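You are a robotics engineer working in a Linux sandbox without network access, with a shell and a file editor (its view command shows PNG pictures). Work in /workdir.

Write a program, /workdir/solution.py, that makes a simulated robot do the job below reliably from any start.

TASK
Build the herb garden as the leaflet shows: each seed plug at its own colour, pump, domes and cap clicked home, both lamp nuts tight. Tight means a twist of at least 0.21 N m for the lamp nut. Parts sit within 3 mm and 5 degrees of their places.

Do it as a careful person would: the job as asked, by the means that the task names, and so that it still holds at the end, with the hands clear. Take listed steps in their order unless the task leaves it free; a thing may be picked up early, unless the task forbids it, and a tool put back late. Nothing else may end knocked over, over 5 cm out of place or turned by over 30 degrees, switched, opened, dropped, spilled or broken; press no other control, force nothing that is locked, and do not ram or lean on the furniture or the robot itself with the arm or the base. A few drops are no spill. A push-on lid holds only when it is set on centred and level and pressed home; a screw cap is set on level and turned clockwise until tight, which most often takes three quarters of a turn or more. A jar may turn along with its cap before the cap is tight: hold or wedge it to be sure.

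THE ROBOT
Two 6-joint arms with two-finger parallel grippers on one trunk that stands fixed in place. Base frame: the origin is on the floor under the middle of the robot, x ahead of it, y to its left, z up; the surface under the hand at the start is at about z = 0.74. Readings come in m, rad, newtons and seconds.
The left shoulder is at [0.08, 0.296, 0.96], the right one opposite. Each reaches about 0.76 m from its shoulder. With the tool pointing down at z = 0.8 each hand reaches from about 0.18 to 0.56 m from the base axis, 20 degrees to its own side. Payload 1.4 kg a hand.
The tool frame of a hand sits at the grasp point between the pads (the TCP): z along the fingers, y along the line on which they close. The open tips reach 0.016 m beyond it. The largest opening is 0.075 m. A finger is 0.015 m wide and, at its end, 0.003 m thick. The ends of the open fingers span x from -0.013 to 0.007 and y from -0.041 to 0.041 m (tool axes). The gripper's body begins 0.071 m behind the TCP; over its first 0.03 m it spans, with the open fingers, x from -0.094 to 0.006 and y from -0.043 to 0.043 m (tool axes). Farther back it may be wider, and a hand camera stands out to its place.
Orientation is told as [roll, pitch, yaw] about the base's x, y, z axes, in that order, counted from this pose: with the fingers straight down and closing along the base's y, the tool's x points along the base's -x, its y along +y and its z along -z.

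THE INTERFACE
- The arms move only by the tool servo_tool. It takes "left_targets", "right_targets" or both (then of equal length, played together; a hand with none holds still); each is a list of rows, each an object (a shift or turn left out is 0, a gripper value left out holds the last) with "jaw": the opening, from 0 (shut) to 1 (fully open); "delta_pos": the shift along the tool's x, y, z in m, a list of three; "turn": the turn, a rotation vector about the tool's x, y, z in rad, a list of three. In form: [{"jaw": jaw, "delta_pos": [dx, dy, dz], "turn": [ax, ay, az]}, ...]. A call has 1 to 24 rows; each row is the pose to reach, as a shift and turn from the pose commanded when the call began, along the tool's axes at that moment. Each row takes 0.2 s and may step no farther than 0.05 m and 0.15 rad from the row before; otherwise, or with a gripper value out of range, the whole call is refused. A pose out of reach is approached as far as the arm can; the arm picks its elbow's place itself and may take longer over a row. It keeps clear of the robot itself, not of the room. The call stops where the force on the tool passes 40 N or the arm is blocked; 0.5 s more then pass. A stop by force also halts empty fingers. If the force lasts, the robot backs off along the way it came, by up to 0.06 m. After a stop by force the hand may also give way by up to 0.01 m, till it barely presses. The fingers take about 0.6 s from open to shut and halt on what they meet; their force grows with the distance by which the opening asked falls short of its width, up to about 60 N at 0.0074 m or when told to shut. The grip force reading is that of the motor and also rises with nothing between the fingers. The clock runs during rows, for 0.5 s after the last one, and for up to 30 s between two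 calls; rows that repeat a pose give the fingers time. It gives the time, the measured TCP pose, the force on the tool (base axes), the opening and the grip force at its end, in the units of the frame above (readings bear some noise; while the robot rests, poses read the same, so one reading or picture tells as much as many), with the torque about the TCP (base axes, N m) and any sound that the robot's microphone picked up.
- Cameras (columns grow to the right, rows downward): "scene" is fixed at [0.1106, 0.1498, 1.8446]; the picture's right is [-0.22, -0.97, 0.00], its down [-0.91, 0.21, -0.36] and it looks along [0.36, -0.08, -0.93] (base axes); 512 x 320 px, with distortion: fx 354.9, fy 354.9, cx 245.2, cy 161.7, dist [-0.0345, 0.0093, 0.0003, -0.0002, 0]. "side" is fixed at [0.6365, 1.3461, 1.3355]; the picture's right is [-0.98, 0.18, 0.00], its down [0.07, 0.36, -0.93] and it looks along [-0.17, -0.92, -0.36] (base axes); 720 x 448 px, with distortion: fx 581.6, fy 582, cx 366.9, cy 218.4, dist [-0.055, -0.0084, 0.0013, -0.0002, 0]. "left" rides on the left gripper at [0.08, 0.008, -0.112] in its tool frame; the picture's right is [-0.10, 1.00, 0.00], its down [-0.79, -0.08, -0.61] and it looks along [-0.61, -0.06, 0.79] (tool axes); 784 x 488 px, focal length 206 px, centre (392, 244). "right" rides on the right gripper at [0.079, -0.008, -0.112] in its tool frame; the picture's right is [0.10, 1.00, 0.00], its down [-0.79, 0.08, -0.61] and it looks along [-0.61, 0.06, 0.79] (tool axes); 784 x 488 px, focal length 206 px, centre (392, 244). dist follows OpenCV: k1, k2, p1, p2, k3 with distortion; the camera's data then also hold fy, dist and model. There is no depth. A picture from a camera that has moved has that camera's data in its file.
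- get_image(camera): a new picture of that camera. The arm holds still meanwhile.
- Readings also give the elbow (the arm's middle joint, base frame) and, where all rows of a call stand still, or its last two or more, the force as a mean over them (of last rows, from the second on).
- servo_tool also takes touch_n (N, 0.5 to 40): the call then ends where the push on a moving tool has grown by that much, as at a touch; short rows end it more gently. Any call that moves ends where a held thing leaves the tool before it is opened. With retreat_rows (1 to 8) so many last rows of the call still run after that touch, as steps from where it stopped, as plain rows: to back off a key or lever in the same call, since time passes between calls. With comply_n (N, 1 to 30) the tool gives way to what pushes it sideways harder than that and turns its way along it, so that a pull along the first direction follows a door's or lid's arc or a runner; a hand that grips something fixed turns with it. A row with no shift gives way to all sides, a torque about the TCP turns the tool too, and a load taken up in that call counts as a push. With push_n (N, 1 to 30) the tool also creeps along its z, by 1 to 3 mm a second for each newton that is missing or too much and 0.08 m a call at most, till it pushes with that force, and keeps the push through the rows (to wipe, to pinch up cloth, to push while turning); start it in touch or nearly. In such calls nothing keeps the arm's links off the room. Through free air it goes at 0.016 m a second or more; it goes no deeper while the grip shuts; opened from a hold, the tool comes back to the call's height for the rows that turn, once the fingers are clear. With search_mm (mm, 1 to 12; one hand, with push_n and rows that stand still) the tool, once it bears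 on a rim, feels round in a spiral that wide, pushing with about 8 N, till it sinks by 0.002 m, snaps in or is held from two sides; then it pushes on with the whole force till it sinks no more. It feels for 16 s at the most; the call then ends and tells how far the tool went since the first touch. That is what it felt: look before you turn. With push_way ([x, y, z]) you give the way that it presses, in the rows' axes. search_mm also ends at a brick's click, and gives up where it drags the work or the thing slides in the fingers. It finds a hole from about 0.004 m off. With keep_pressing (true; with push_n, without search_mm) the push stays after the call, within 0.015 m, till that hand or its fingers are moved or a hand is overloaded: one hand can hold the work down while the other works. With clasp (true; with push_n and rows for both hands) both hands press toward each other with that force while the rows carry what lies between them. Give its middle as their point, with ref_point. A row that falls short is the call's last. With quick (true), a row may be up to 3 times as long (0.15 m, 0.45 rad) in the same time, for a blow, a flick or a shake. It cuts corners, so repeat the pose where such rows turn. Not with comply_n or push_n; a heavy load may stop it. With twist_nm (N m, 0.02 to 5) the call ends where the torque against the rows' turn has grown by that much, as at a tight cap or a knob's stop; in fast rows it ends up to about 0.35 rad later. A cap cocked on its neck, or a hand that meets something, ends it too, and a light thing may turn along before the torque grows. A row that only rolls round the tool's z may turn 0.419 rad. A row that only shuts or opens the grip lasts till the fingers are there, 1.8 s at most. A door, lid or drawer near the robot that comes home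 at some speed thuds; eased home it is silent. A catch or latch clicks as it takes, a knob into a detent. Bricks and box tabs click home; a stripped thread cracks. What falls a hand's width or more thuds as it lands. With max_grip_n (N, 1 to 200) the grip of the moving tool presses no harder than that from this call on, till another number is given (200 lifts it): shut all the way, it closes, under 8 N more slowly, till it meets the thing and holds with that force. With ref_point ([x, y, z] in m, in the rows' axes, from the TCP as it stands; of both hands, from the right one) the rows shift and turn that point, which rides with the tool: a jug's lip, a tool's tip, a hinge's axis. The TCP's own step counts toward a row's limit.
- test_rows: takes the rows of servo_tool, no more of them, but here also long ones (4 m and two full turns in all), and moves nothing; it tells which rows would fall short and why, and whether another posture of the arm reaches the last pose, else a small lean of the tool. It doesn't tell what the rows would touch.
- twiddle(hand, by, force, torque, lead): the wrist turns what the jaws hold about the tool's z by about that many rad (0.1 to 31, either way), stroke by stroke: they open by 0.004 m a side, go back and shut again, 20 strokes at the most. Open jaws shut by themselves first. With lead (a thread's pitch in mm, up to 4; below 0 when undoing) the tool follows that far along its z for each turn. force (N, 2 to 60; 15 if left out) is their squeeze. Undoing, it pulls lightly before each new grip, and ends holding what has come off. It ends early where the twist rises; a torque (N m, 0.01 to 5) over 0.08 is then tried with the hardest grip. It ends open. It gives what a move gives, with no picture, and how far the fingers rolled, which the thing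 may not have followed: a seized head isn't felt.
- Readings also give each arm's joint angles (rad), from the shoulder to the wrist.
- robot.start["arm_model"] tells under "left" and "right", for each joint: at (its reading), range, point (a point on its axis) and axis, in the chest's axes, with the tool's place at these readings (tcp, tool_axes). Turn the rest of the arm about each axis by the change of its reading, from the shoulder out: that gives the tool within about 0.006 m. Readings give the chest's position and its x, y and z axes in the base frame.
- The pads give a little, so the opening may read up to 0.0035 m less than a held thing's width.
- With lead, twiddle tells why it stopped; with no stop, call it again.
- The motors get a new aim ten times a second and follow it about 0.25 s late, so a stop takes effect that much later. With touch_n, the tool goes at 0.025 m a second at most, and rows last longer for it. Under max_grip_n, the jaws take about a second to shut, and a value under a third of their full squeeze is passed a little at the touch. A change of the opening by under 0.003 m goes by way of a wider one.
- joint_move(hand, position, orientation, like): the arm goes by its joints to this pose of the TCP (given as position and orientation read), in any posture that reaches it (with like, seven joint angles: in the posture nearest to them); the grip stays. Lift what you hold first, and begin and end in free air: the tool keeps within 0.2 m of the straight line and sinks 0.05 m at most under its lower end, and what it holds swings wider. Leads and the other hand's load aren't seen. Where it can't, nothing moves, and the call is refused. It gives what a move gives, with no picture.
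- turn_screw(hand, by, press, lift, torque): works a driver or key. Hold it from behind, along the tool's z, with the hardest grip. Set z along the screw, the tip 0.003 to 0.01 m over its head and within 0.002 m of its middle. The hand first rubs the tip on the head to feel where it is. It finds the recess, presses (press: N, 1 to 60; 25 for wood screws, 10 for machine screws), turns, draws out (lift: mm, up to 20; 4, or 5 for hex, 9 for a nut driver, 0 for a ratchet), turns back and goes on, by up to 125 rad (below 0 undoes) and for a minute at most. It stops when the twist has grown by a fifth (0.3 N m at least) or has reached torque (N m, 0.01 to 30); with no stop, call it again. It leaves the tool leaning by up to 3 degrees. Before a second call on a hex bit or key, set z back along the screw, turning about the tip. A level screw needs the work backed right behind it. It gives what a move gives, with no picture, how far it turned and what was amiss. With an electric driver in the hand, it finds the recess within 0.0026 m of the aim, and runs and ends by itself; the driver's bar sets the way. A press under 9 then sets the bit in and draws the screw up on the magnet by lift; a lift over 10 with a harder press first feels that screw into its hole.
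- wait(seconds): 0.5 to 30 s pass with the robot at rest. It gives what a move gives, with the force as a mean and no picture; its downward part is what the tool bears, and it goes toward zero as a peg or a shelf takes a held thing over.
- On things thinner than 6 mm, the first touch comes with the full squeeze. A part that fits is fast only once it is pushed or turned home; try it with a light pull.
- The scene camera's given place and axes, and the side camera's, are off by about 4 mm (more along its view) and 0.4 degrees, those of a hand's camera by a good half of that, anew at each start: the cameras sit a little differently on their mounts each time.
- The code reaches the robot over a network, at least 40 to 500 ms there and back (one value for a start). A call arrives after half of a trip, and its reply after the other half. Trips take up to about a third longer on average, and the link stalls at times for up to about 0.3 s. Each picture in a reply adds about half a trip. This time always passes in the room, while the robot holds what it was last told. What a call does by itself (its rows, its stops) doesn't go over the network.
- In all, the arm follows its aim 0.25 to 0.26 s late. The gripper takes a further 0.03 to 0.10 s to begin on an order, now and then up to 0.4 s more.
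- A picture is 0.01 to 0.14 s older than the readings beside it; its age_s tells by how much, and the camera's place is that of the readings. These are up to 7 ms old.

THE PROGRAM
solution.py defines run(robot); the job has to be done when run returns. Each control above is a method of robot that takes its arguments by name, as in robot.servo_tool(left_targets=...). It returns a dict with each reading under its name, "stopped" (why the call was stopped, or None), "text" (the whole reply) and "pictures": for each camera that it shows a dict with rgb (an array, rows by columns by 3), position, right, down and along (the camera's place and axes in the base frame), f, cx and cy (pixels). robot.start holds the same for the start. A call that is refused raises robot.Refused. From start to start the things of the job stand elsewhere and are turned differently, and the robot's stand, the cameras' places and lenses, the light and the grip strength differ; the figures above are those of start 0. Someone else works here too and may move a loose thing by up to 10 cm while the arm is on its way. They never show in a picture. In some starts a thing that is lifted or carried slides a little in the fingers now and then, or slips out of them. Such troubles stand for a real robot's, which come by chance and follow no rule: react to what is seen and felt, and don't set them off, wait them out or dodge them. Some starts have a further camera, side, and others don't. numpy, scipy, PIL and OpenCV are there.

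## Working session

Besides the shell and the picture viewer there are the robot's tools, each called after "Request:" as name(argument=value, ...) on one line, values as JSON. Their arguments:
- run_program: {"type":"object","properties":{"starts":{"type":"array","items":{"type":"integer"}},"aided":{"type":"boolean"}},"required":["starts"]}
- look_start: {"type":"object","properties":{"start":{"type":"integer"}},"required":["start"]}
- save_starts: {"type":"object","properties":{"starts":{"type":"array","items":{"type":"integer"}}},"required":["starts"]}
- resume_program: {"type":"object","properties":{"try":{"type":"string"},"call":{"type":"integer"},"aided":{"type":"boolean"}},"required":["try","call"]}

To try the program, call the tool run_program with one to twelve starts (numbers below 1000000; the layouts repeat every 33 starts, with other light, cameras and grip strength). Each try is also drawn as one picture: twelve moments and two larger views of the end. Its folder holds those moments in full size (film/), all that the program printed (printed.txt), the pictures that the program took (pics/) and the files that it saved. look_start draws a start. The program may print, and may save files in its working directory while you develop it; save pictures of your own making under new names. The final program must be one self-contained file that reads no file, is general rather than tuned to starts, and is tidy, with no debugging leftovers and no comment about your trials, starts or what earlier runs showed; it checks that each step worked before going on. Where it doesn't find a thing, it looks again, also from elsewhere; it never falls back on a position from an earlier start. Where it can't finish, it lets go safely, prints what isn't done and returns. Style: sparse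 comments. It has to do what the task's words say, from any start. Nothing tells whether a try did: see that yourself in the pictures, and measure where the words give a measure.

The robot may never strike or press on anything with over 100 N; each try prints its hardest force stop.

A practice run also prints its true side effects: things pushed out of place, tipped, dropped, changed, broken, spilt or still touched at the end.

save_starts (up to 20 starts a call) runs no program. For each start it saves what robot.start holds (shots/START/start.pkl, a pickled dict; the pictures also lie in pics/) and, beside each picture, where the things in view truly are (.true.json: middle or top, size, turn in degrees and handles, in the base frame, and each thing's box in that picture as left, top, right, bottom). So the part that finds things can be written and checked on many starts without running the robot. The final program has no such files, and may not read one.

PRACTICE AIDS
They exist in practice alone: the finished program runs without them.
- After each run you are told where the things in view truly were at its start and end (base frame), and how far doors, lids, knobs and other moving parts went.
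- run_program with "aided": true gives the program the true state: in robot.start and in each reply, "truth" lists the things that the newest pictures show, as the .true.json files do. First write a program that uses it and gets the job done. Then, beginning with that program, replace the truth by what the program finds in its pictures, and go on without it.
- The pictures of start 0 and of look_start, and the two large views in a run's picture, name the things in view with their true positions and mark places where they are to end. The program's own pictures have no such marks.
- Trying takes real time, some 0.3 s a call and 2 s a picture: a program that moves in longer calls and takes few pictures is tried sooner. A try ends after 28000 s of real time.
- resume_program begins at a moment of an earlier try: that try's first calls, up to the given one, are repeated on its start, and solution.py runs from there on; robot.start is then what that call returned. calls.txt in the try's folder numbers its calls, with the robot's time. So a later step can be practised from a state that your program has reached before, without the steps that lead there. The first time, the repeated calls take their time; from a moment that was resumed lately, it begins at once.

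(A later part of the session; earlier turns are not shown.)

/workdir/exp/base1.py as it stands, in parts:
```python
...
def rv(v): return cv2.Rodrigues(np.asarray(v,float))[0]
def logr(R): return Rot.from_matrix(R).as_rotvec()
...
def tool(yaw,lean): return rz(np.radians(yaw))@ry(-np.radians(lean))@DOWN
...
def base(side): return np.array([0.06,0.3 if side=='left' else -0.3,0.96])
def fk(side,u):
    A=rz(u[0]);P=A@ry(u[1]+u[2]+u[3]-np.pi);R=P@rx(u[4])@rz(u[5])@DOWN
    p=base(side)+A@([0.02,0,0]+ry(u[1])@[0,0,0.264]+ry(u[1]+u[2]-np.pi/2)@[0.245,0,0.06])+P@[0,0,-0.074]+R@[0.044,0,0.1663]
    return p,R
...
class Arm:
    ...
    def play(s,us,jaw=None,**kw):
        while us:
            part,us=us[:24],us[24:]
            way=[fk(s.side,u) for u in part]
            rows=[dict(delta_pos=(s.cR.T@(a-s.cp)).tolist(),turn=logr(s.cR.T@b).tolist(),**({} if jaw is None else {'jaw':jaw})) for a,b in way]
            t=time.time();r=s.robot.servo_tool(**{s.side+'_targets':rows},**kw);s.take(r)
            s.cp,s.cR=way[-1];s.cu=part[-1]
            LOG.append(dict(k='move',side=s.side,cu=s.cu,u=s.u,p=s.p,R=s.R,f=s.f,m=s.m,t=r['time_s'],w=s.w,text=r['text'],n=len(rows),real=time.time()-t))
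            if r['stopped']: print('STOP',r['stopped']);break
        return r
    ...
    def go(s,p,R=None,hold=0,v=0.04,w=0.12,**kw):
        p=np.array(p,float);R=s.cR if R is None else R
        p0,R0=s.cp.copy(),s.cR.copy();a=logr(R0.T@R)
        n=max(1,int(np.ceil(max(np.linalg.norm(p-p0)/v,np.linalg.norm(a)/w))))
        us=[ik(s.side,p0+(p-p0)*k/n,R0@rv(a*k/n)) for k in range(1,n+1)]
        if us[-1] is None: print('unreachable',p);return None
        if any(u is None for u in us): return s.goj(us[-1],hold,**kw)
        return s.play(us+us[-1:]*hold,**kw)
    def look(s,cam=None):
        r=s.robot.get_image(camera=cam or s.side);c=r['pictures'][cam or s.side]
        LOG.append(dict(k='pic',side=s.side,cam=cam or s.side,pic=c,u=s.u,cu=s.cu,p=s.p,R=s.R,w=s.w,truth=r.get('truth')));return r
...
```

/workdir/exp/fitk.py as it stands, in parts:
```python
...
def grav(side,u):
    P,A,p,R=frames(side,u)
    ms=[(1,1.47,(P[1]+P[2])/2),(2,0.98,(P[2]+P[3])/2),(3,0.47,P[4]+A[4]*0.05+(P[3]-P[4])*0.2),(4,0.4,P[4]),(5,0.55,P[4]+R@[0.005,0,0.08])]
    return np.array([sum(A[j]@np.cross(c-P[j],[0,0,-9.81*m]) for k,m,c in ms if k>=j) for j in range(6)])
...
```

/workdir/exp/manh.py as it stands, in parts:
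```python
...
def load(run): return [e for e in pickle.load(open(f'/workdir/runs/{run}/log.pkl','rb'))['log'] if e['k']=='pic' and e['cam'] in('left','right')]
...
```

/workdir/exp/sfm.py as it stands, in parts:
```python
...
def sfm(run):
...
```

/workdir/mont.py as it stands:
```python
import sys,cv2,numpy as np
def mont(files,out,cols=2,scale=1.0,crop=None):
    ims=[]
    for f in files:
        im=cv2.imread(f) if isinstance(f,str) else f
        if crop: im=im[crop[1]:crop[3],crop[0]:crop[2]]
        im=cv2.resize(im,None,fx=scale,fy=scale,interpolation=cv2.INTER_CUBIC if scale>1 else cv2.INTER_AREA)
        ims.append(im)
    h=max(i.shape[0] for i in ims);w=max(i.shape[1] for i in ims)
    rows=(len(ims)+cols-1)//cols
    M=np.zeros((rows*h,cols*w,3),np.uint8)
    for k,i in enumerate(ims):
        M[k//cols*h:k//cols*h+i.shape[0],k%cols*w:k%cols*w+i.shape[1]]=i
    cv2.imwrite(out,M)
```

```bash
cd /workdir/exp; python3 - <<'E'
from manh import *
ims=[]
for h in ('left','right'):
  G=[cv2.cvtColor(pickle.load(open(f'../shots/{s}/start.pkl','rb'))['pictures'][h]['rgb'],cv2.COLOR_RGB2GRAY).astype(np.float32) for s in range(36)]
  ims.append(np.clip(np.stack([G[0],G[1],G[2]],2)*2,0,255)[170:,220:570]);ims.append(np.repeat(np.clip(np.mean(G,0)*2,0,255)[170:,220:570,None],3,2))
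import sys;sys.path.insert(0,'..')
from mont import *
mont([i.astype(np.uint8) for i in ims],'../v/a.png',2,2)
E
```

```text
(no output)
```

View /workdir/v/a.png

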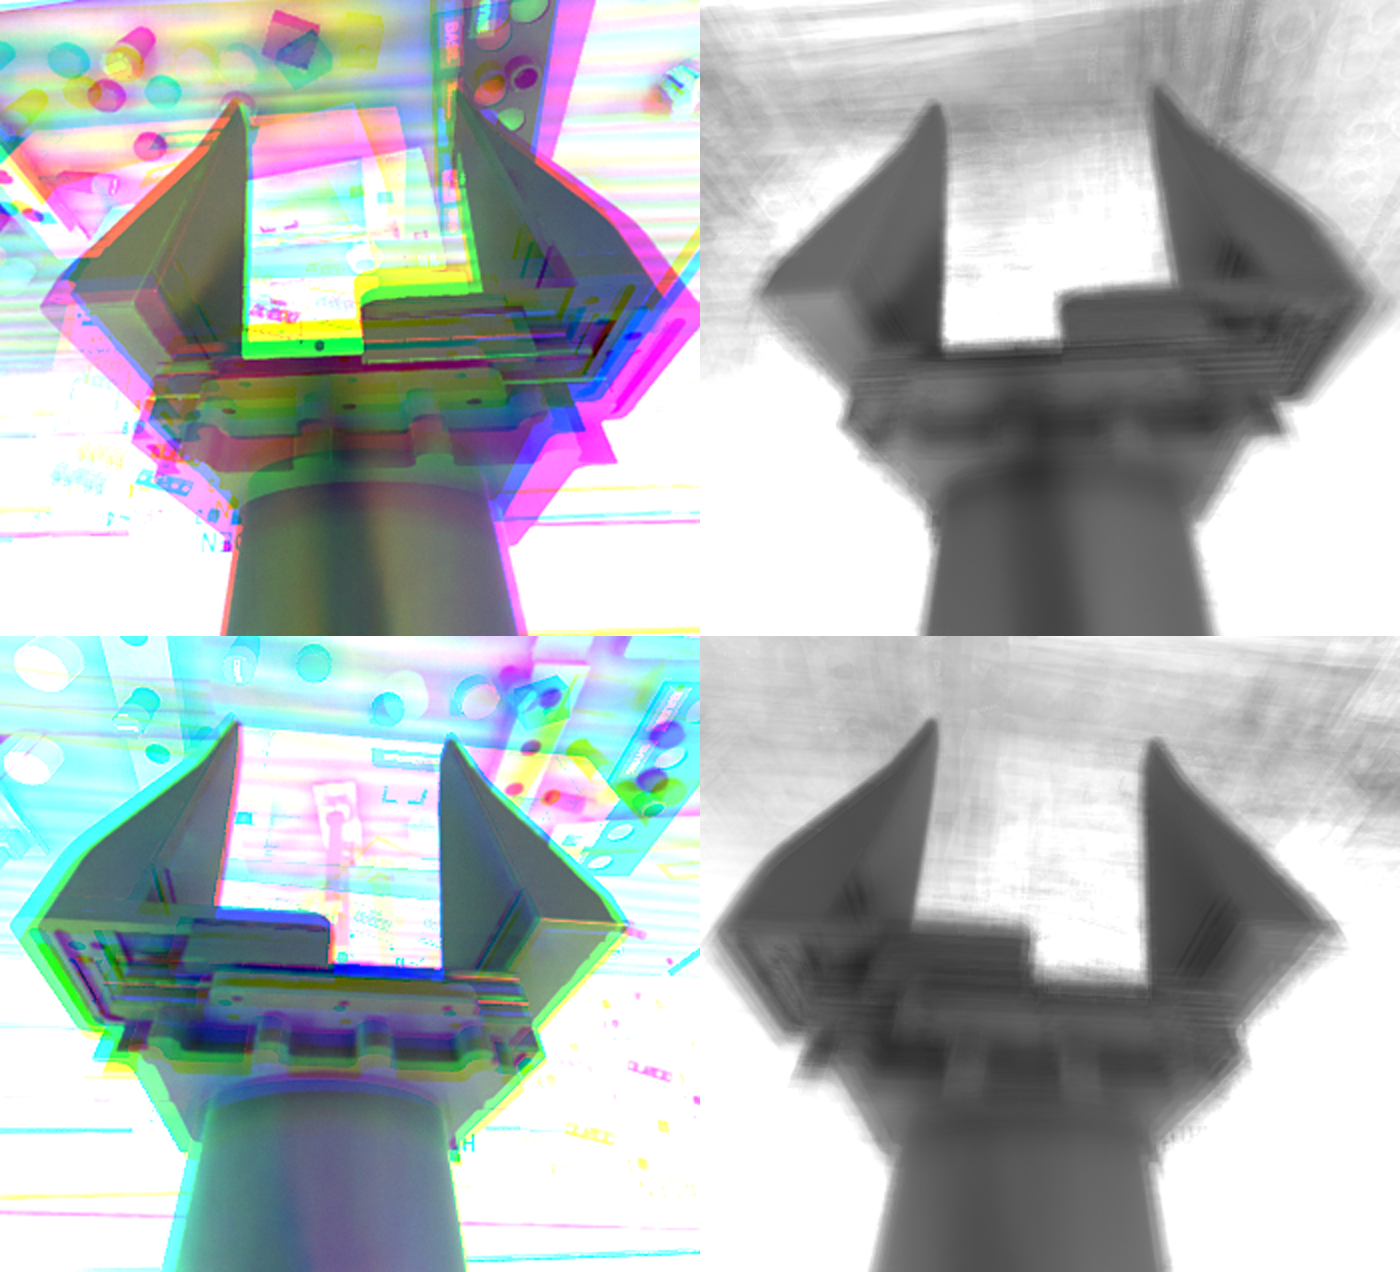

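```bash
cd /workdir/exp; cat > fitk2.py <<'E'
from fitk import *
for run in sys.argv[2:]:
    O,X=pickle.load(open(f'/workdir/runs/{run}/sfm.pkl','rb'))
    O=[o for o in O if o['n']>100]
    for o in O:o['g']=grav(o['side'],o['u']);o['d']=np.clip((o['cu']-o['u'])/[0.002,0.01,0.01,0.012,0.012,0.012],-1,1)
    N=36
    def res(x,full=False):
        r=[]
        for o in O:
            y=x[1:1+N] if o['side']=='left' else x[1+N:]
            g=o['g'];d=o['d'].copy();d[4]=np.clip(d[4]-g[4]/0.06,-1,1)
            p,R=fk(o['side'],o['u']+y[:6]+y[6:12]*g*0.1-y[18:24]*d+y[30:]*(o['u']-[0,0.4,1.4,1,0,0]));cp=o['R'].T@(o['c0']-o['p']);cR=o['R'].T@o['R0']
            c=p+R@(cp+y[12:15]);Rc=R@rv(y[15:18])@cR;b=base(o['side']);Q=rv(y[27:30])
            c=Q@(c-b)+b+y[24:27];Rc=Q@Rc
            ct=(o['c']-[0.4,0,1])*(1+x[0])+[0.4,0,1]
            r.append(np.r_[(ct-c)/0.0005,logr(o['Rc']@Rc.T)/0.001])
        if full: return np.array(r)
        s=np.r_[[0.05]*6,[0.1]*6,[0.002]*3,[0.004]*3,[0.01]*6,[0.05]*6,[0.01]*6]
        return np.r_[np.ravel(r),x[1:1+N]/s,x[1+N:]/s]
    s=least_squares(res,np.zeros(1+2*N),loss='soft_l1',max_nfev=15);x=s.x;r=res(x,True)
    print(run,'scale',x[0]);
    for y in (x[1:1+N],x[1+N:]): print(' off',np.degrees(y[:6]).round(2),'k',(y[6:12]*100).round(1),'bl',np.degrees(y[18:24]).round(2),'\n    cam',(y[12:18]*1e3).round(1),'base',(y[24:30]*1e3).round(1),'gain',(y[30:]*1e3).round(1))
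    print(' rms mm',r[:,:3].std(0)*0.5,'deg',np.degrees(r[:,3:].std(0)*0.001))
    T=X[(abs(X[:,2]-0.74)<0.02)&(abs(X[:,1])<0.6)&(X[:,0]>0.27)&(X[:,0]<0.9)];A=np.c_[T[:,:2]-[0.5,0],np.ones(len(T))]
    print(' table',least_squares(lambda a:A@a-T[:,2],[0,0,0.74],loss='cauchy',f_scale=0.0005).x,len(T))
E
python3 fitk2.py n 006_start10 006_start4 006_start0
```

```text
006_start10 scale 0.0060547029862070886
 off [-0.08  0.14  0.16  0.1  -0.29 -1.86] k [-0.   0.5  0.3  0.1  0.  -0. ] bl [0.07 0.06 0.02 0.03 0.18 0.18] 
    cam [ 0.3  4.9 -1.8 -3.2 -0.6 29.3] base [  0.7  -3.3  -2.9   1.9 -12.8  -1.4] gain [ 0.1  1.7 -1.3 -8.5 -2.3 -2.6]
 off [ 0.05  0.35  0.46  0.76 -0.72 -1.24] k [-0.   0.5  0.5  0.2  0.   0. ] bl [0.14 0.05 0.01 0.25 0.25 0.21] 
    cam [ 0.1  3.6 -3.8 -2.8  3.7 18.9] base [  6.5  -2.7   0.1  -7.9 -12.    1. ] gain [ 0.1 -0.4 -4.1 -1.7 -0.8 -2.4]
 rms mm [0.5961 0.6452 0.5503] deg [0.1085 0.1087 0.1342]
 table [-0.0003 -0.0077  0.7489] 570
006_start4 scale 0.007143288082361712
 off [-0.    1.03  1.9   2.69 -0.66  1.46] k [ 0.   1.1  1.8  0.4 -0.  -0. ] bl [ 0.16  0.01 -0.09  0.02  0.23  0.09] 
    cam [ -0.1  -1.8  -0.9  -0.6   3.6 -22.4] base [ 16.6   5.9  10.9   8.6 -13.8  -0.1] gain [-2.2 -0.2 -5.5  1.3  2.4 -4. ]
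 off [ 0.13  0.38  0.68  1.08 -1.36 -0.48] k [0.  0.7 0.7 0.2 0.  0. ] bl [0.11 0.12 0.06 0.18 0.2  0.2 ] 
    cam [-0.5  0.9  0.5  1.2  2.5  6.1] base [  1.7  -2.8   1.5  -1.8 -14.9   2.4] gain [ 4.6  2.1  0.5  0.3 -3.7 -1.7]
 rms mm [2.5358 0.9681 2.6817] deg [0.2565 0.6321 0.1508]
 table [ 0.0001 -0.0099  0.7464] 839
006_start0 scale 0.013057155251880219
 off [-0.03  0.21 -0.27 -0.91  0.33  0.3 ] k [-0.   0.4 -0.1  0.1  0.  -0. ] bl [0.09 0.05 0.04 0.04 0.22 0.16] 
    cam [ 1.8 -0.1 -5.8 -8.5 -4.5 -1.2] base [ -9.8   3.8  -3.5  -1.1 -11.5  -0.5] gain [ -0.3   0.1  -2.5 -12.1  -5.2  -2.3]
 off [-0.17  0.21  0.68  2.09  1.06  3.  ] k [-0.   0.3  0.8  0.6  0.   0. ] bl [ 0.15  0.07 -0.    0.15  0.16  0.18] 
    cam [  0.5  -5.2  -1.8  -4.4   0.4 -38.8] base [ 10.8   9.9  -5.8   0.6 -18.1  -2.9] gain [ 1.8 -2.3 -6.5 -8.  -7.4 -1.4]
 rms mm [0.4398 0.4874 0.3851] deg [0.1173 0.1051 0.1309]
 table [-0.0001  0.0001  0.748 ] 605
```

```bash
cd /workdir/exp; python3 - <<'E'
s=open('fitk2.py').read()
s=s.replace("s=least_squares(res,np.zeros(1+2*N),loss='soft_l1',max_nfev=15);x=s.x;r=res(x,True)","""x=np.zeros(1+2*N)
    for it in range(4):
        r=res(x);J=np.array([(res(x+e*1e-6)-r)/1e-6 for e in np.eye(len(x))]).T;w=np.ones(len(r))
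        for k in range(10):
            d=-np.linalg.lstsq(J*w[:,None],r*w,rcond=None)[0];e=(r+J@d)[:6*len(O)].reshape(-1,6);w[:6*len(O)]=np.repeat(1/np.sqrt(1+(e**2).mean(1)/4),6)
        x+=d
    r=res(x,True);r=r[(r**2).mean(1)<10];print(len(r),len(O))""")
open('fitk2.py','w').write(s)
E
python3 fitk2.py n 006_start10 006_start4 006_start0
```

```text
51 51
006_start10 scale 0.006118300146261836
 off [-0.07 -0.27  1.09 -0.14 -0.3  -3.59] k [ 0.   1.3 -2.8  7.9  0.9  0.4] bl [ 0.08  0.05  0.01 -0.02  0.16  0.19] 
    cam [ 0.9  1.2 -1.  -4.1 -1.7 -0.1] base [  1.   -3.3  -2.3   1.1 -13.3  -1.2] gain [  0.7  -3.9  -1.5 -10.7  -4.3  -1.4]
 off [ 0.18  0.83 -0.96  1.9  -0.75 -2.56] k [ 0.  -0.1  3.   1.1 -2.6  0.1] bl [ 0.15  0.05 -0.    0.24  0.26  0.21] 
    cam [-0.   1.  -2.7 -2.   1.5 -0.3] base [  8.6  -3.1  -4.7  -1.1 -20.1   3.2] gain [-0.1  8.7 -0.9 -2.2 -5.2 -1.8]
 rms mm [0.4795 0.5916 0.4849] deg [0.0898 0.0746 0.1304]
 table [-0.0003 -0.0077  0.7489] 570
44 48
006_start4 scale -0.00048081226890988986
 off [-0.07  1.02  0.65  5.61 -0.55  2.74] k [-0.  -0.6 -1.4  6.1  2.6  0.1] bl [0.14 0.06 0.03 0.02 0.17 0.18] 
    cam [-1.3  0.7 -0.9 -3.9  0.3 -0.8] base [ 20.8   3.3  -4.5   3.1 -16.9  -1.2] gain [  0.4  10.6   0.8  -9.3 -10.5  -1.3]
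 off [ 0.15 -0.19  0.75  1.54 -1.37 -0.85] k [ 0.   1.2 -0.1  6.7 -3.2  0.3] bl [0.1  0.13 0.04 0.18 0.19 0.19] 
    cam [-1.5  0.4 -0.3  1.6  0.5  0. ] base [  3.5  -1.6  -3.2  -0.2 -16.4   2.6] gain [  4.6   1.6   3.5   3.4 -10.5  -1.4]
 rms mm [0.647  0.4555 0.4705] deg [0.0648 0.0875 0.1264]
 table [ 0.0001 -0.0099  0.7464] 839
48 48
006_start0 scale 0.014480378879537669
 off [-0.03  0.37 -0.37 -1.15  0.35  0.36] k [0.  0.3 0.6 2.2 1.2 0. ] bl [0.1  0.05 0.03 0.04 0.22 0.19] 
    cam [ 2.1  0.  -5.2 -8.3 -4.9 -0.1] base [-10.1   4.2  -1.8  -1.5 -12.   -0.5] gain [-0.1  2.7 -0.  -8.8 -5.4 -1.2]
 off [-0.21 -0.3   1.02  2.08  1.11  5.28] k [-0.   1.2 -1.5  4.4  1.4  0.3] bl [0.16 0.09 0.03 0.18 0.26 0.2 ] 
    cam [ 1.3 -0.3 -1.4 -2.5 -0.3 -0.8] base [  9.7   9.5  -4.9  -4.  -14.   -3.6] gain [ 2.3 -2.1  0.2 -1.8 -2.4 -0.9]
 rms mm [0.4063 0.47   0.3489] deg [0.0915 0.0837 0.1211]
 table [-0.0001  0.0001  0.748 ] 605
```

```bash
cd /workdir
cat exp/base1.py > solution.py; cat >> solution.py <<'E'
def main(robot,L,R):
    def shots(A,l):
        for x,y,z,yaw,lean in l:
            if A.go([x,y,z],tool(yaw,lean)): A.look()
    shots(L,[(0.3,0.5,0.95,20,0),(0.40,0.51,0.83,20,0),(0.46,0.53,0.83,20,10),(0.46,0.53,0.83,20,40),(0.5,0.45,0.83,-30,40),(0.52,0.34,0.83,0,5),(0.58,0.33,0.82,0,15),(0.50,0.29,0.83,-70,10),
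      (0.45,0.17,0.84,-20,0),(0.44,0.12,0.84,-70,25),(0.43,0.04,0.83,-80,15),(0.43,-0.02,0.82,-80,30),(0.45,0.1,0.88,-40,20),(0.55,0.2,0.86,-10,12),(0.57,0.2,0.86,-10,30),(0.55,0.14,0.86,-50,30),(0.55,0.04,0.86,-30,25),(0.55,0.04,0.95,-30,25),(0.47,0.1,0.97,-10,5),
      (0.40,0.19,0.84,-10,0),(0.36,0.14,0.82,-70,15),(0.39,0.02,0.86,-10,0),(0.33,0.3,0.98,0,0)])
    shots(R,[(0.3,-0.3,0.98,0,0),(0.38,-0.15,0.85,10,0),(0.40,-0.22,0.85,20,20),(0.37,-0.31,0.84,10,25),(0.40,-0.31,0.84,20,10),(0.36,-0.33,0.86,-30,45),(0.36,-0.33,0.97,-30,20),(0.44,-0.41,0.97,-20,15),(0.44,-0.41,0.97,-60,35),(0.45,-0.2,0.97,0,10),(0.56,-0.12,0.87,20,18),(0.57,-0.08,0.87,50,35),(0.55,-0.22,0.86,10,15),(0.47,-0.1,0.97,20,5),(0.33,-0.28,0.98,30,10)])
    # stiffness: press on the table
    L.go([0.34,0.3,0.80],tool(0,25),jaw=0.0,hold=3)
    for z in (0.77,0.76,0.75,0.74,0.73,0.72,0.71,0.70,0.72,0.74,0.76,0.80):
        L.go([0.34,0.3,z],v=0.005,hold=3);print(z,L.p,((L.cu-L.u)*1e3).round(0),L.f,L.m)
    L.go([0.36,0.25,0.90],tool(0,10),jaw=0.7)
    L.go([0.49,0.05,0.86],tool(4,22));L.look();L.go([0.49,0.05,0.80],v=0.02);L.look()
    r=L.go(L.cp,jaw=0,hold=3,max_grip_n=25);print(r['text']);L.look()
    for k in range(1,9):
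        L.go([0.49+0.01*k,0.05,0.80],tool(4,22+k*2.5),v=0.005,hold=2);print(L.p,((L.cu-L.u)*1e3).round(0),L.f,L.m,L.w)
    L.go(L.cp,jaw=0.6,hold=3);L.go(L.cp+[-0.02,0,0.08]);L.go([0.36,0.25,0.95],tool(0,10))
E
```

```text
(no output)
```

Request:
run_program(starts=[10])

```text
start 10: the simulator could not run this start; take another
```

```bash
cd /workdir; ls runs; ls -la runs/007* ; tail -5 runs/007*/printed.txt runs/007*/calls.txt; ls runs/007*/pics | wc -l
```

```text
003_start4
004_start0
005_start0
005_start10
005_start4
006_start0
006_start10
006_start4
0ls: cannot access 'runs/007*': No such file or directory
tail: option used in invalid context -- 5
ls: cannot access 'runs/007*/pics': No such file or directory
```

Request:
run_program(starts=[10])

```text
start 10: the program ran to its end; ended at 114 s after 101 calls; force stops 2, the hardest at 45 N; side effects: none; picture: runs/008_start10/film.png
truly, at the start (base frame, m): garden tank middle [0.547, 0.045, 0.775], turned -86.0 degrees; pod deck middle [0.52, 0.337, 0.751], turned -8.0 degrees; pod basket middle [0.578, 0.532, 0.764], turned -51.0 degrees; basil seed plug middle [0.478, -0.178, 0.77], turned 129.0 degrees; pod basket middle [0.38, 0.51, 0.764], turned -70.0 degrees; thyme seed plug middle [0.545, -0.231, 0.776], turned -88.0 degrees; pod basket middle [0.498, 0.464, 0.764], turned 171.0 degrees; dill seed plug middle [0.674, -0.088, 0.77], turned 8.0 degrees; pod basket middle [0.734, 0.425, 0.764], turned -160.0 degrees; chive seed plug middle [0.379, -0.24, 0.776], turned 63.0 degrees; lamp bar middle [0.358, 0.02, 0.748], turned 90.0 degrees; lamp post middle [0.431, -0.413, 0.835], turned -97.0 degrees; lamp post middle [0.514, -0.424, 0.835], turned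 -97.0 degrees; water pump middle [0.429, 0.163, 0.758], turned -67.0 degrees; pod dome middle [0.405, -0.331, 0.758], turned -105.0 degrees; pod dome middle [0.489, -0.34, 0.758], turned 84.0 degrees
truly, at the end (base frame, m): garden tank middle [0.547, 0.045, 0.775], turned -86.0 degrees; pod deck middle [0.52, 0.337, 0.751], turned -8.0 degrees; pod basket middle [0.578, 0.532, 0.764], turned -51.0 degrees; basil seed plug middle [0.478, -0.178, 0.77], turned 129.0 degrees; pod basket middle [0.38, 0.51, 0.764], turned -70.0 degrees; thyme seed plug middle [0.545, -0.231, 0.776], turned -88.0 degrees; pod basket middle [0.498, 0.464, 0.764], turned 171.0 degrees; dill seed plug middle [0.674, -0.088, 0.77], turned 8.0 degrees; pod basket middle [0.734, 0.425, 0.764], turned -160.0 degrees; chive seed plug middle [0.379, -0.24, 0.776], turned 63.0 degrees; lamp bar middle [0.358, 0.02, 0.748], turned 90.0 degrees; lamp post middle [0.431, -0.413, 0.835], turned -97.0 degrees; lamp post middle [0.514, -0.424, 0.835], turned -97.0 degrees; water pump middle [0.429, 0.163, 0.758], turned -67.0 degrees; pod dome middle [0.405, -0.331, 0.758], turned -105.0 degrees; pod dome middle [0.489, -0.34, 0.758], turned 84.0 degrees
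the force on the tool passed its limit at 41 N (the readings are from after the stop); the commanded pose is now the measured one
0.71 [0.343  0.3012 0.7562] [  -2.  223.   12. -227.   -7.   -5.] [-2.6  0.6  8.9] [ 0.01  0.09 -0.05]
0.7 [0.3429 0.3011 0.7555] [   0.  272.    9. -271.   -7.   -5.] [-8.7 -0.1 24.9] [-0.04  0.14 -0.01]
0.72 [0.3387 0.3016 0.7574] [  -2.  183.   14. -206.   -5.   -5.] [ 0.4  0.6 -4. ] [-0.02 -0.08 -0.02]
0.74 [0.3344 0.301  0.7758] [  -2.  172.   25. -216.   -5.   -5.] [-0.5  0.3 -4.7] [ 0.01 -0.08  0.02]
0.76 [0.3359 0.3009 0.7952] [  -2.  151.   42. -214.   -5.   -5.] [ 0.6  0.1 -3.6] [ 0.   -0.07  0.  ]
0.8 [0.3363 0.3007 0.8343] [   0.  112.   70. -205.   -7.   -5.] [ 0.4  1.1 -3. ] [-0.01 -0.05  0.03]
time_s: 96.4
left_position: [0.4937, 0.0489, 0.8496]
left_orientation: [-0.009, -0.389, 0.071]
left_contact_force: [-1.5, 0.3, 1.4]
left_mean force: [0.13, -0.18, 1.67]
left_wrist_torque: [-0.03, 0.1, -0.02]
left_width: 0.0001
left_gripper_force: 40.8
left_joint angles: [0.548, 0.81, 0.0, 1.208, 0.798, 1.785, 0.583]
left_elbow: [0.2411, 0.1886, 1.1422]
right_position: [0.3353, -0.278, 0.9791]
right_orientation: [-0.012, -0.181, 0.515]
right_contact_force: [-0.1, 0.1, -0.2]
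right_mean force: [0.0, 0.16, -0.05]
right_wrist_torque: [-0.02, 0.01, -0.04]
right_width: 0.0748
right_gripper_force: 0.1
right_joint angles: [0.106, 0.009, 0.0, 1.803, 1.157, 1.511, -0.403]
right_elbow: [0.0809, -0.2973, 1.2252]
left joints allow a turn about the tool's z of: [2.618, -1.396]
chest position: [-0.0001, -0.0001, 0.9599]
chest axes: [[1.0, 0.0, 0.0], [0.0, 1.0, 0.0], [0.0, 0.0, 1.0]]
stops so far: 2, the hardest at 45 N
[0.5024 0.0479 0.8508] [  -4.   56.  104. -157.   13.   -5.] [-0.1 -0.9  1.5] [ 0.03  0.1  -0.02] 0.0001
[0.5115 0.0474 0.852 ] [  -2.   60.  106. -161.   11.  -10.] [-1.7  0.9  1.9] [-0.03  0.11  0.06] 0.0001
[0.5222 0.0468 0.8516] [   0.   64.   96. -150.    7.  -10.] [ 0.2 -0.6  2.8] [-0.05  0.07  0.04] 0.0001
[0.5329 0.0461 0.8531] [   1.   70.   90. -143.   10.  -10.] [ 1.5 -0.6  1.7] [-0.02  0.11  0.  ] 0.0001
[0.5423 0.0465 0.8542] [  -1.   71.   91. -152.   10.  -10.] [-1.5  0.1  1.8] [-0.07  0.09  0.01] 0.0001
[0.5546 0.0455 0.8566] [  -1.   75.   94. -146.   13.   -9.] [ 0.2 -2.3  3.2] [-0.03  0.12 -0.03] 0.0001
[0.5635 0.0466 0.8567] [  -1.   80.   84. -145.    8.   -5.] [0.1 0.2 3.1] [-0.06  0.09  0.05] 0.0001
[0.5743 0.0471 0.8562] [  -2.   79.   84. -146.    8.  -11.] [-0.1 -0.3  1.9] [-0.02  0.1   0.  ] 0.0001
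```

```bash
cd /workdir; head -12 runs/008*/printed.txt | cut -c1-250; python3 -c "
from mont import *
import pickle
L=[e for e in pickle.load(open('runs/008_start10/log.pkl','rb'))['log'] if e['k']=='pic']
print(len(L))
def im(i):
    a=np.ascontiguousarray(L[i]['pic']['rgb'][::-1,::-1,::-1][208:,232:552]);cv2.putText(a,str(i),(5,20),0,0.6,(0,0,255),2);return a
mont([im(i) for i in (1,2,3,5,8,9,10,11,13,14,16,19)],'v/a.png',4,1.55)
mont([im(i) for i in (20,24,25,26,27,28,29,30,31,33,34,35)],'v/b.png',4,1.55)
"
```

```text
unreachable [0.55 0.04 0.95]
unreachable [0.47 0.1  0.97]
unreachable [ 0.47 -0.1   0.97]
0.77 [0.3433 0.2987 0.7749] [  2.  15.   6. -11.  -0. -10.] [0.4 0.2 2.6] [-0.01  0.1   0.04]
0.76 [0.3433 0.299  0.7643] [  2.  15.   6.  -8.  -0. -10.] [0.9 0.4 3.6] [-0.03  0.05  0.01]
0.75 [0.3425 0.2989 0.7561] [  2.  24.   7. -26.  -0. -10.] [-0.9  0.4  9.1] [-0.07  0.1   0.06]
0.74 [0.3426 0.2991 0.7553] [  2.  69.  12. -72.  -0.  -9.] [-8.6  0.8 27.5] [-0.02  0.23  0.04]
STOP stopped in row 4 (left hand): the force on the tool passed its limit at 45 N (the readings are from after the stop); the commanded pose is now the measured one
0.73 [0.3428 0.3008 0.7563] [   0.  121.   14. -127.   -5.   -5.] [-1.1 -0.3  3.8] [-0.01  0.09  0.01]
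0.72 [0.3429 0.3007 0.7554] [   0.  169.   14. -174.   -5.   -5.] [-9.   1.  20.6] [-0.06  0.11 -0.06]
STOP stopped in row 5 (left hand): the force on the tool passed its limit at 41 N (the readings are from after the stop); the commanded pose is now the measured one
0.71 [0.343  0.3012 0.7562] [  -2.  223.   12. -227.   -7.   -5.] [-2.6  0.6  8.9] [ 0.01  0.09 -0.05]
38
```

View /workdir/v/a.png

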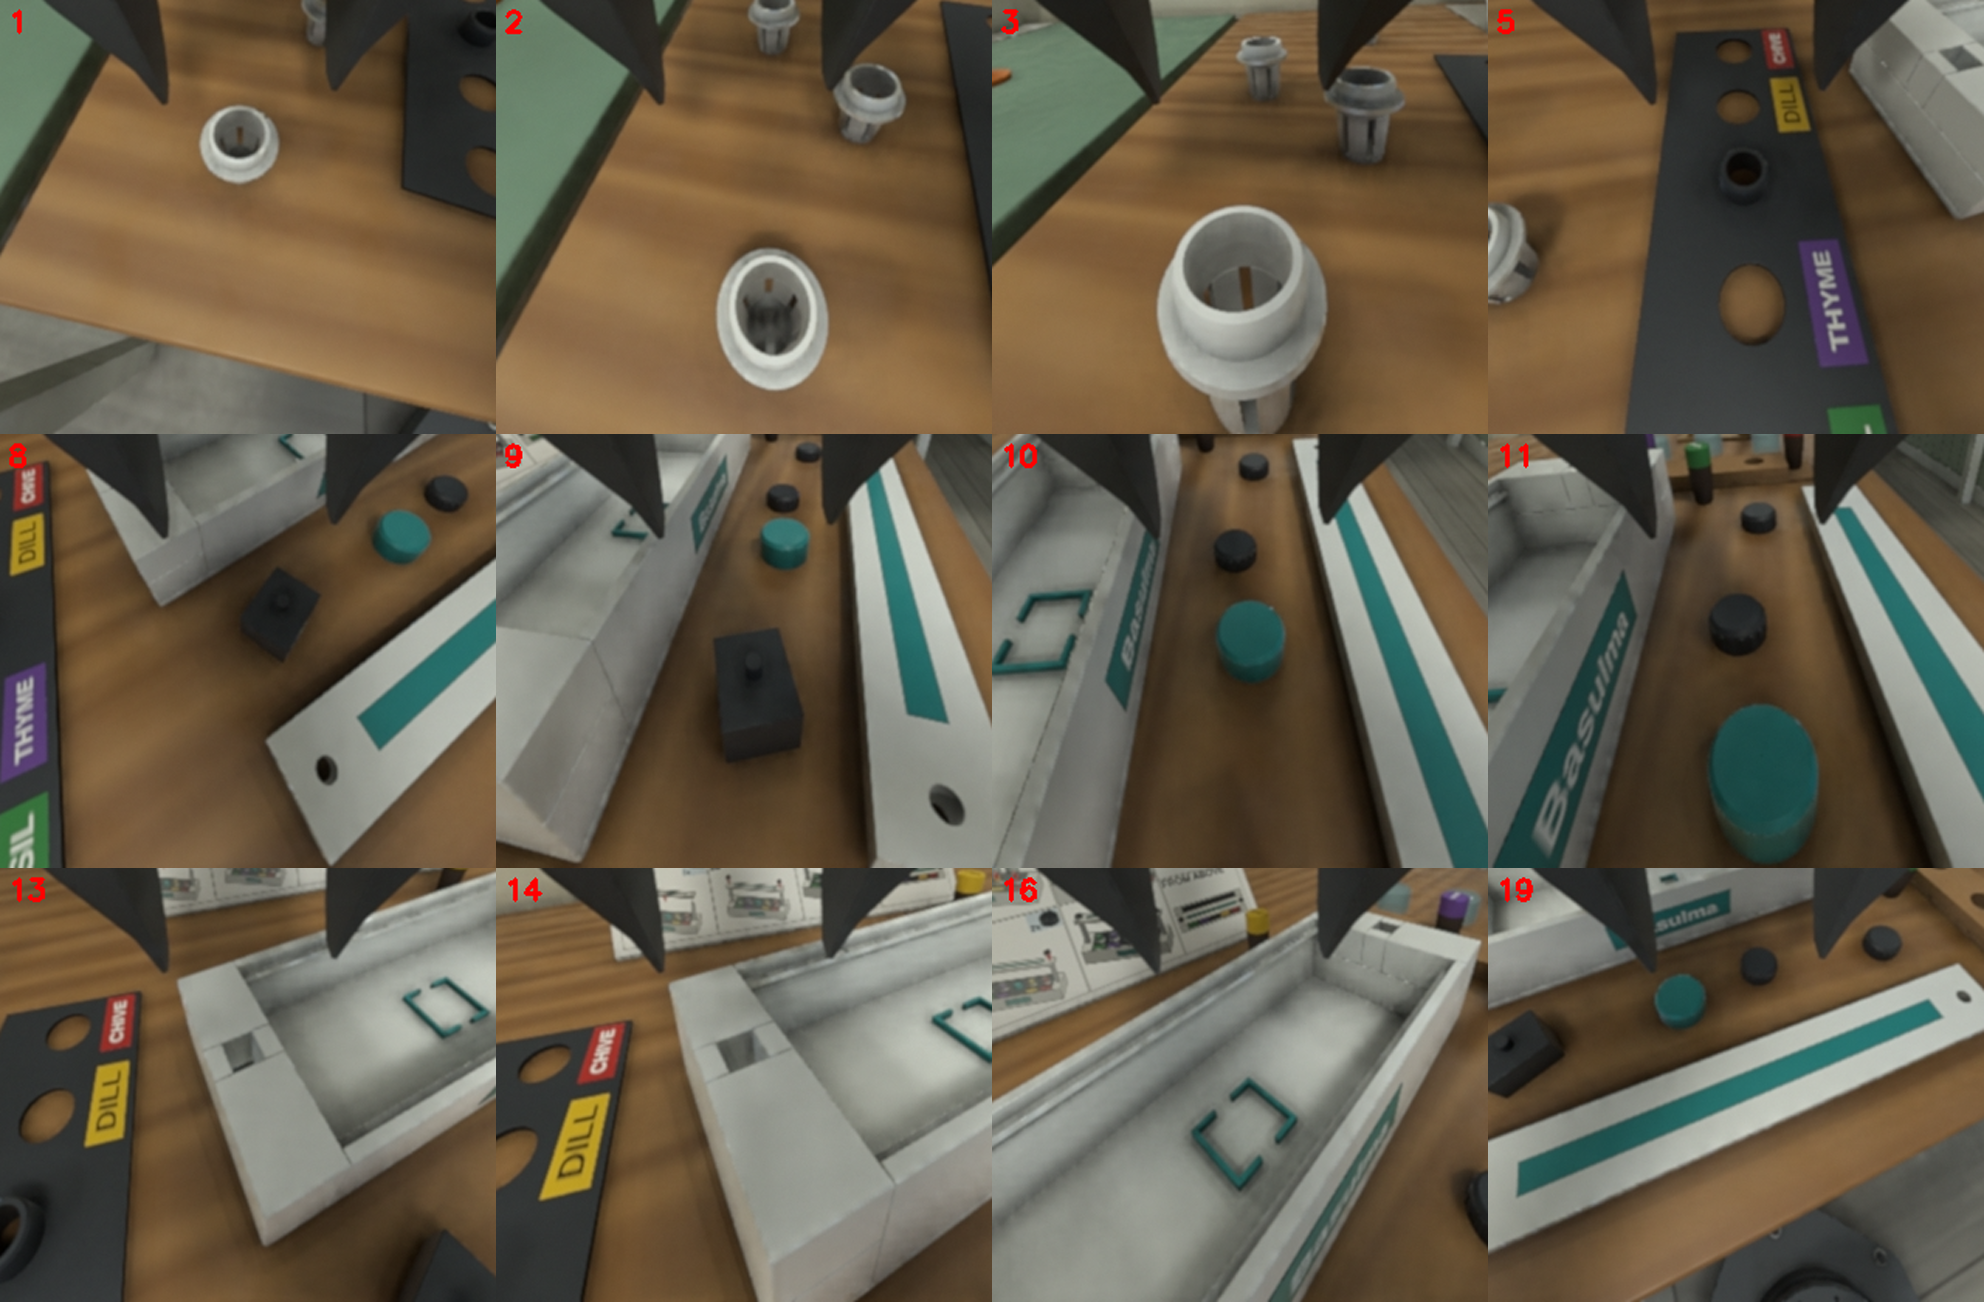

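View /workdir/v/b.png

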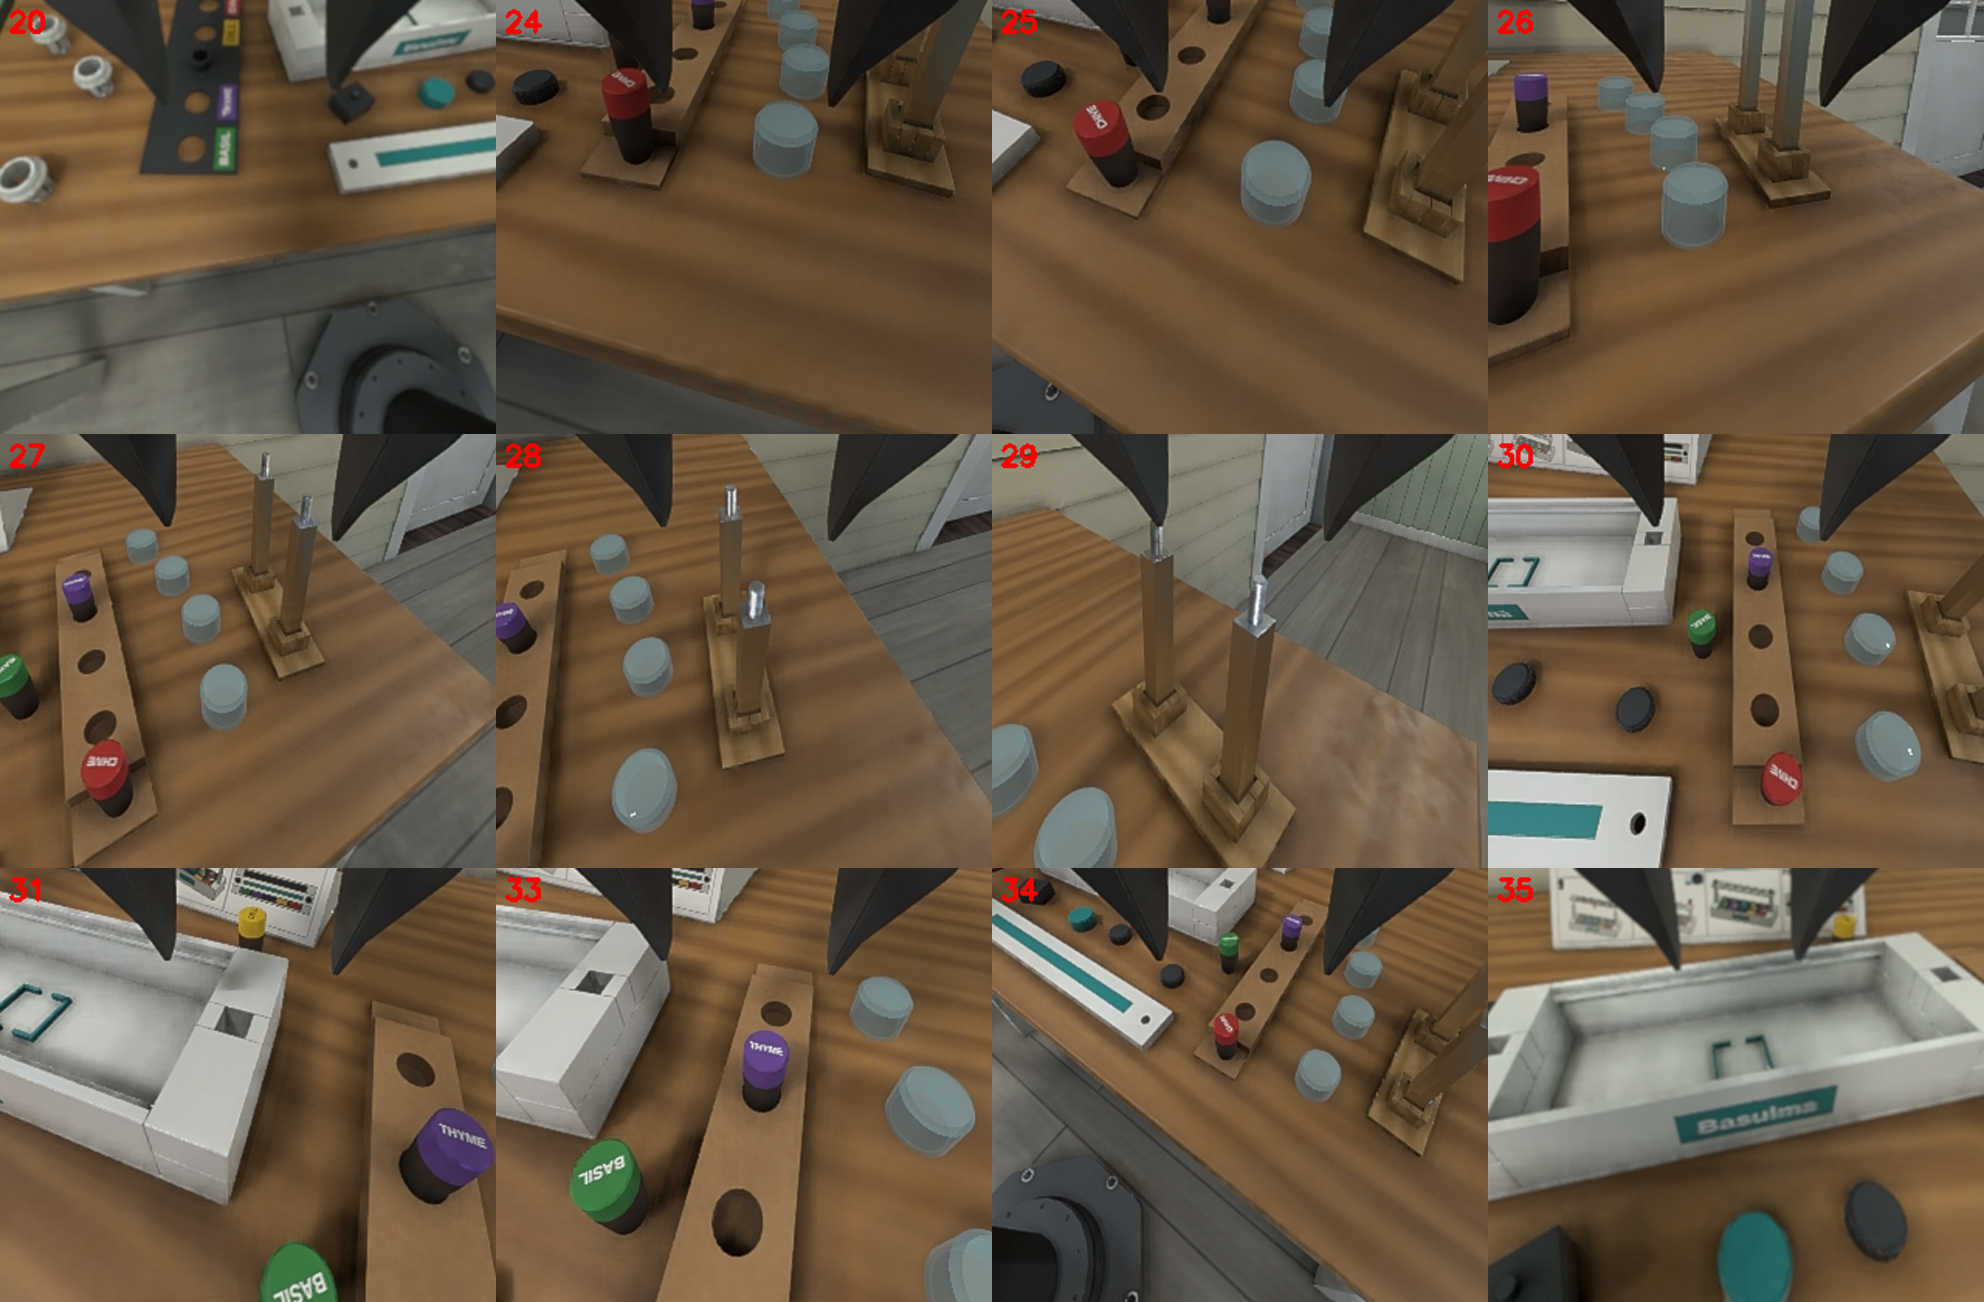

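```bash
cd /workdir; python3 - <<'E'
s=open('exp/base1.py').read()
s=s.replace("if r['stopped']: print('STOP',r['stopped']);break","if r['stopped']: print('STOP',r['stopped']);s.cp,s.cR,s.cu=s.p.copy(),s.R.copy(),s.u.copy();break")
open('exp/base1.py','w').write(s)
E
cat exp/base1.py > solution.py; cat >> solution.py <<'E'
def main(robot,L,R):
    def pr(A): print(A.p,((A.cu-A.u)*1e3).round(0),A.f,A.m,A.w)
    L.go([0.36,0.25,0.92],tool(0,10),jaw=0.7)
    L.go([0.49,0.05,0.86],tool(4,22));L.go([0.49,0.05,0.80],v=0.02);L.look()
    r=L.go(L.cp,jaw=0,hold=3,max_grip_n=25);pr(L);L.look()
    for k in range(1,9):
        L.go([0.49+0.012*k,0.05,0.80],tool(4,22+k*2.5),v=0.005,hold=2);pr(L)
    L.go(L.cp,jaw=0.6,hold=3);L.go(L.cp+[-0.02,0,0.08]);L.go([0.36,0.25,0.95],tool(0,10))
E
```

```text
(no output)
```

Request:
run_program(starts=[10])

```text
start 10: the program ran to its end; ended at 27 s after 17 calls; force stops 0; side effects: none; picture: runs/009_start10/film.png
truly, at the start (base frame, m): garden tank middle [0.547, 0.045, 0.775], turned -86.0 degrees; pod deck middle [0.52, 0.337, 0.751], turned -8.0 degrees; pod basket middle [0.578, 0.532, 0.764], turned -51.0 degrees; basil seed plug middle [0.478, -0.178, 0.77], turned 129.0 degrees; pod basket middle [0.38, 0.51, 0.764], turned -70.0 degrees; thyme seed plug middle [0.545, -0.231, 0.776], turned -88.0 degrees; pod basket middle [0.498, 0.464, 0.764], turned 171.0 degrees; dill seed plug middle [0.674, -0.088, 0.77], turned 8.0 degrees; pod basket middle [0.734, 0.425, 0.764], turned -160.0 degrees; chive seed plug middle [0.379, -0.24, 0.776], turned 63.0 degrees; lamp bar middle [0.358, 0.02, 0.748], turned 90.0 degrees; lamp post middle [0.431, -0.413, 0.835], turned -97.0 degrees; lamp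 post middle [0.514, -0.424, 0.835], turned -97.0 degrees; water pump middle [0.429, 0.163, 0.758], turned -67.0 degrees; pod dome middle [0.405, -0.331, 0.758], turned -105.0 degrees; pod dome middle [0.489, -0.34, 0.758], turned 84.0 degrees
truly, at the end (base frame, m): garden tank middle [0.547, 0.045, 0.775], turned -86.0 degrees; pod deck middle [0.52, 0.337, 0.751], turned -8.0 degrees; pod basket middle [0.578, 0.532, 0.764], turned -51.0 degrees; basil seed plug middle [0.478, -0.178, 0.77], turned 129.0 degrees; pod basket middle [0.38, 0.51, 0.764], turned -70.0 degrees; thyme seed plug middle [0.545, -0.231, 0.776], turned -88.0 degrees; pod basket middle [0.498, 0.464, 0.764], turned 171.0 degrees; dill seed plug middle [0.674, -0.088, 0.77], turned 8.0 degrees; pod basket middle [0.734, 0.425, 0.764], turned -160.0 degrees; chive seed plug middle [0.379, -0.24, 0.776], turned 63.0 degrees; lamp bar middle [0.358, 0.02, 0.748], turned 90.0 degrees; lamp post middle [0.431, -0.413, 0.835], turned -97.0 degrees; lamp post middle [0.514, -0.424, 0.835], turned -97.0 degrees; water pump middle [0.429, 0.163, 0.758], turned -67.0 degrees; pod dome middle [0.405, -0.331, 0.758], turned -105.0 degrees; pod dome middle [0.489, -0.34, 0.758], turned 84.0 degrees
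[0.4918 0.0442 0.8273] [  3.  51.  17. -34.  14.   5.] [ 1.8 -2.   9.4] [ 0.02  0.15 -0.01] 0.0
[0.4927 0.0445 0.8271] [  7.  58.  10. -72.  35.  -5.] [-8.2  2.1  9.3] [-0.08  0.09 -0.01] 0.0
[0.4937 0.0446 0.8269] [  11.   66.    5. -111.   55.  -11.] [-10.5   3.8  10.1] [-0.02  0.26  0.04] 0.0
[0.5233 0.0478 0.8053] [  1.  11.   2. -17.  12.  -7.] [-1.  -0.5  1.2] [-0.04  0.1   0.02] 0.0
[0.5337 0.047  0.8081] [  5.  22.  -7. -17.   8.  -7.] [-7.5  3.5  2.3] [-0.06  0.11  0.02] 0.0
[0.5447 0.0476 0.8074] [  5.  25. -14. -15.  14. -10.] [-6.2  4.4  0.6] [-0.04  0.09  0.03] 0.0
[0.5553 0.0475 0.806 ] [  7.  22. -13. -21.   7. -13.] [-7.8  3.9  1.9] [-0.04  0.11 -0.04] 0.0
[0.5675 0.0484 0.8054] [  4.  27. -24. -11.  14. -10.] [-8.8  4.3  1.5] [-0.03  0.09 -0.03] 0.0
[0.5794 0.0483 0.8052] [  5.  24. -16. -21.  12.  -8.] [-7.6  4.6  2.1] [-0.06  0.09  0.03] 0.0
```

```bash
cd /workdir; cat exp/base1.py > solution.py; cat >> solution.py <<'E'
def main(robot,L,R):
    def pr(A): print(A.p,((A.cu-A.u)*1e3).round(0),A.f,A.m,A.w)
    L.go([0.4,0.2,0.98],tool(-20,20),jaw=0.0)
    L.go([0.61,0.0,0.88],tool(-28,42));L.go([0.61,0.0,0.81],v=0.02);L.look()
    for k in range(1,13):
        r=L.go([0.61-0.01*k,0.0,0.81],v=0.005,hold=2);pr(L)
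        if r['stopped']: break
    L.go(L.p+[0.01,0,0]);L.go(L.cp+[0,0,0.08]);L.go([0.36,0.25,0.95],tool(0,10))
E
```

```text
(no output)
```

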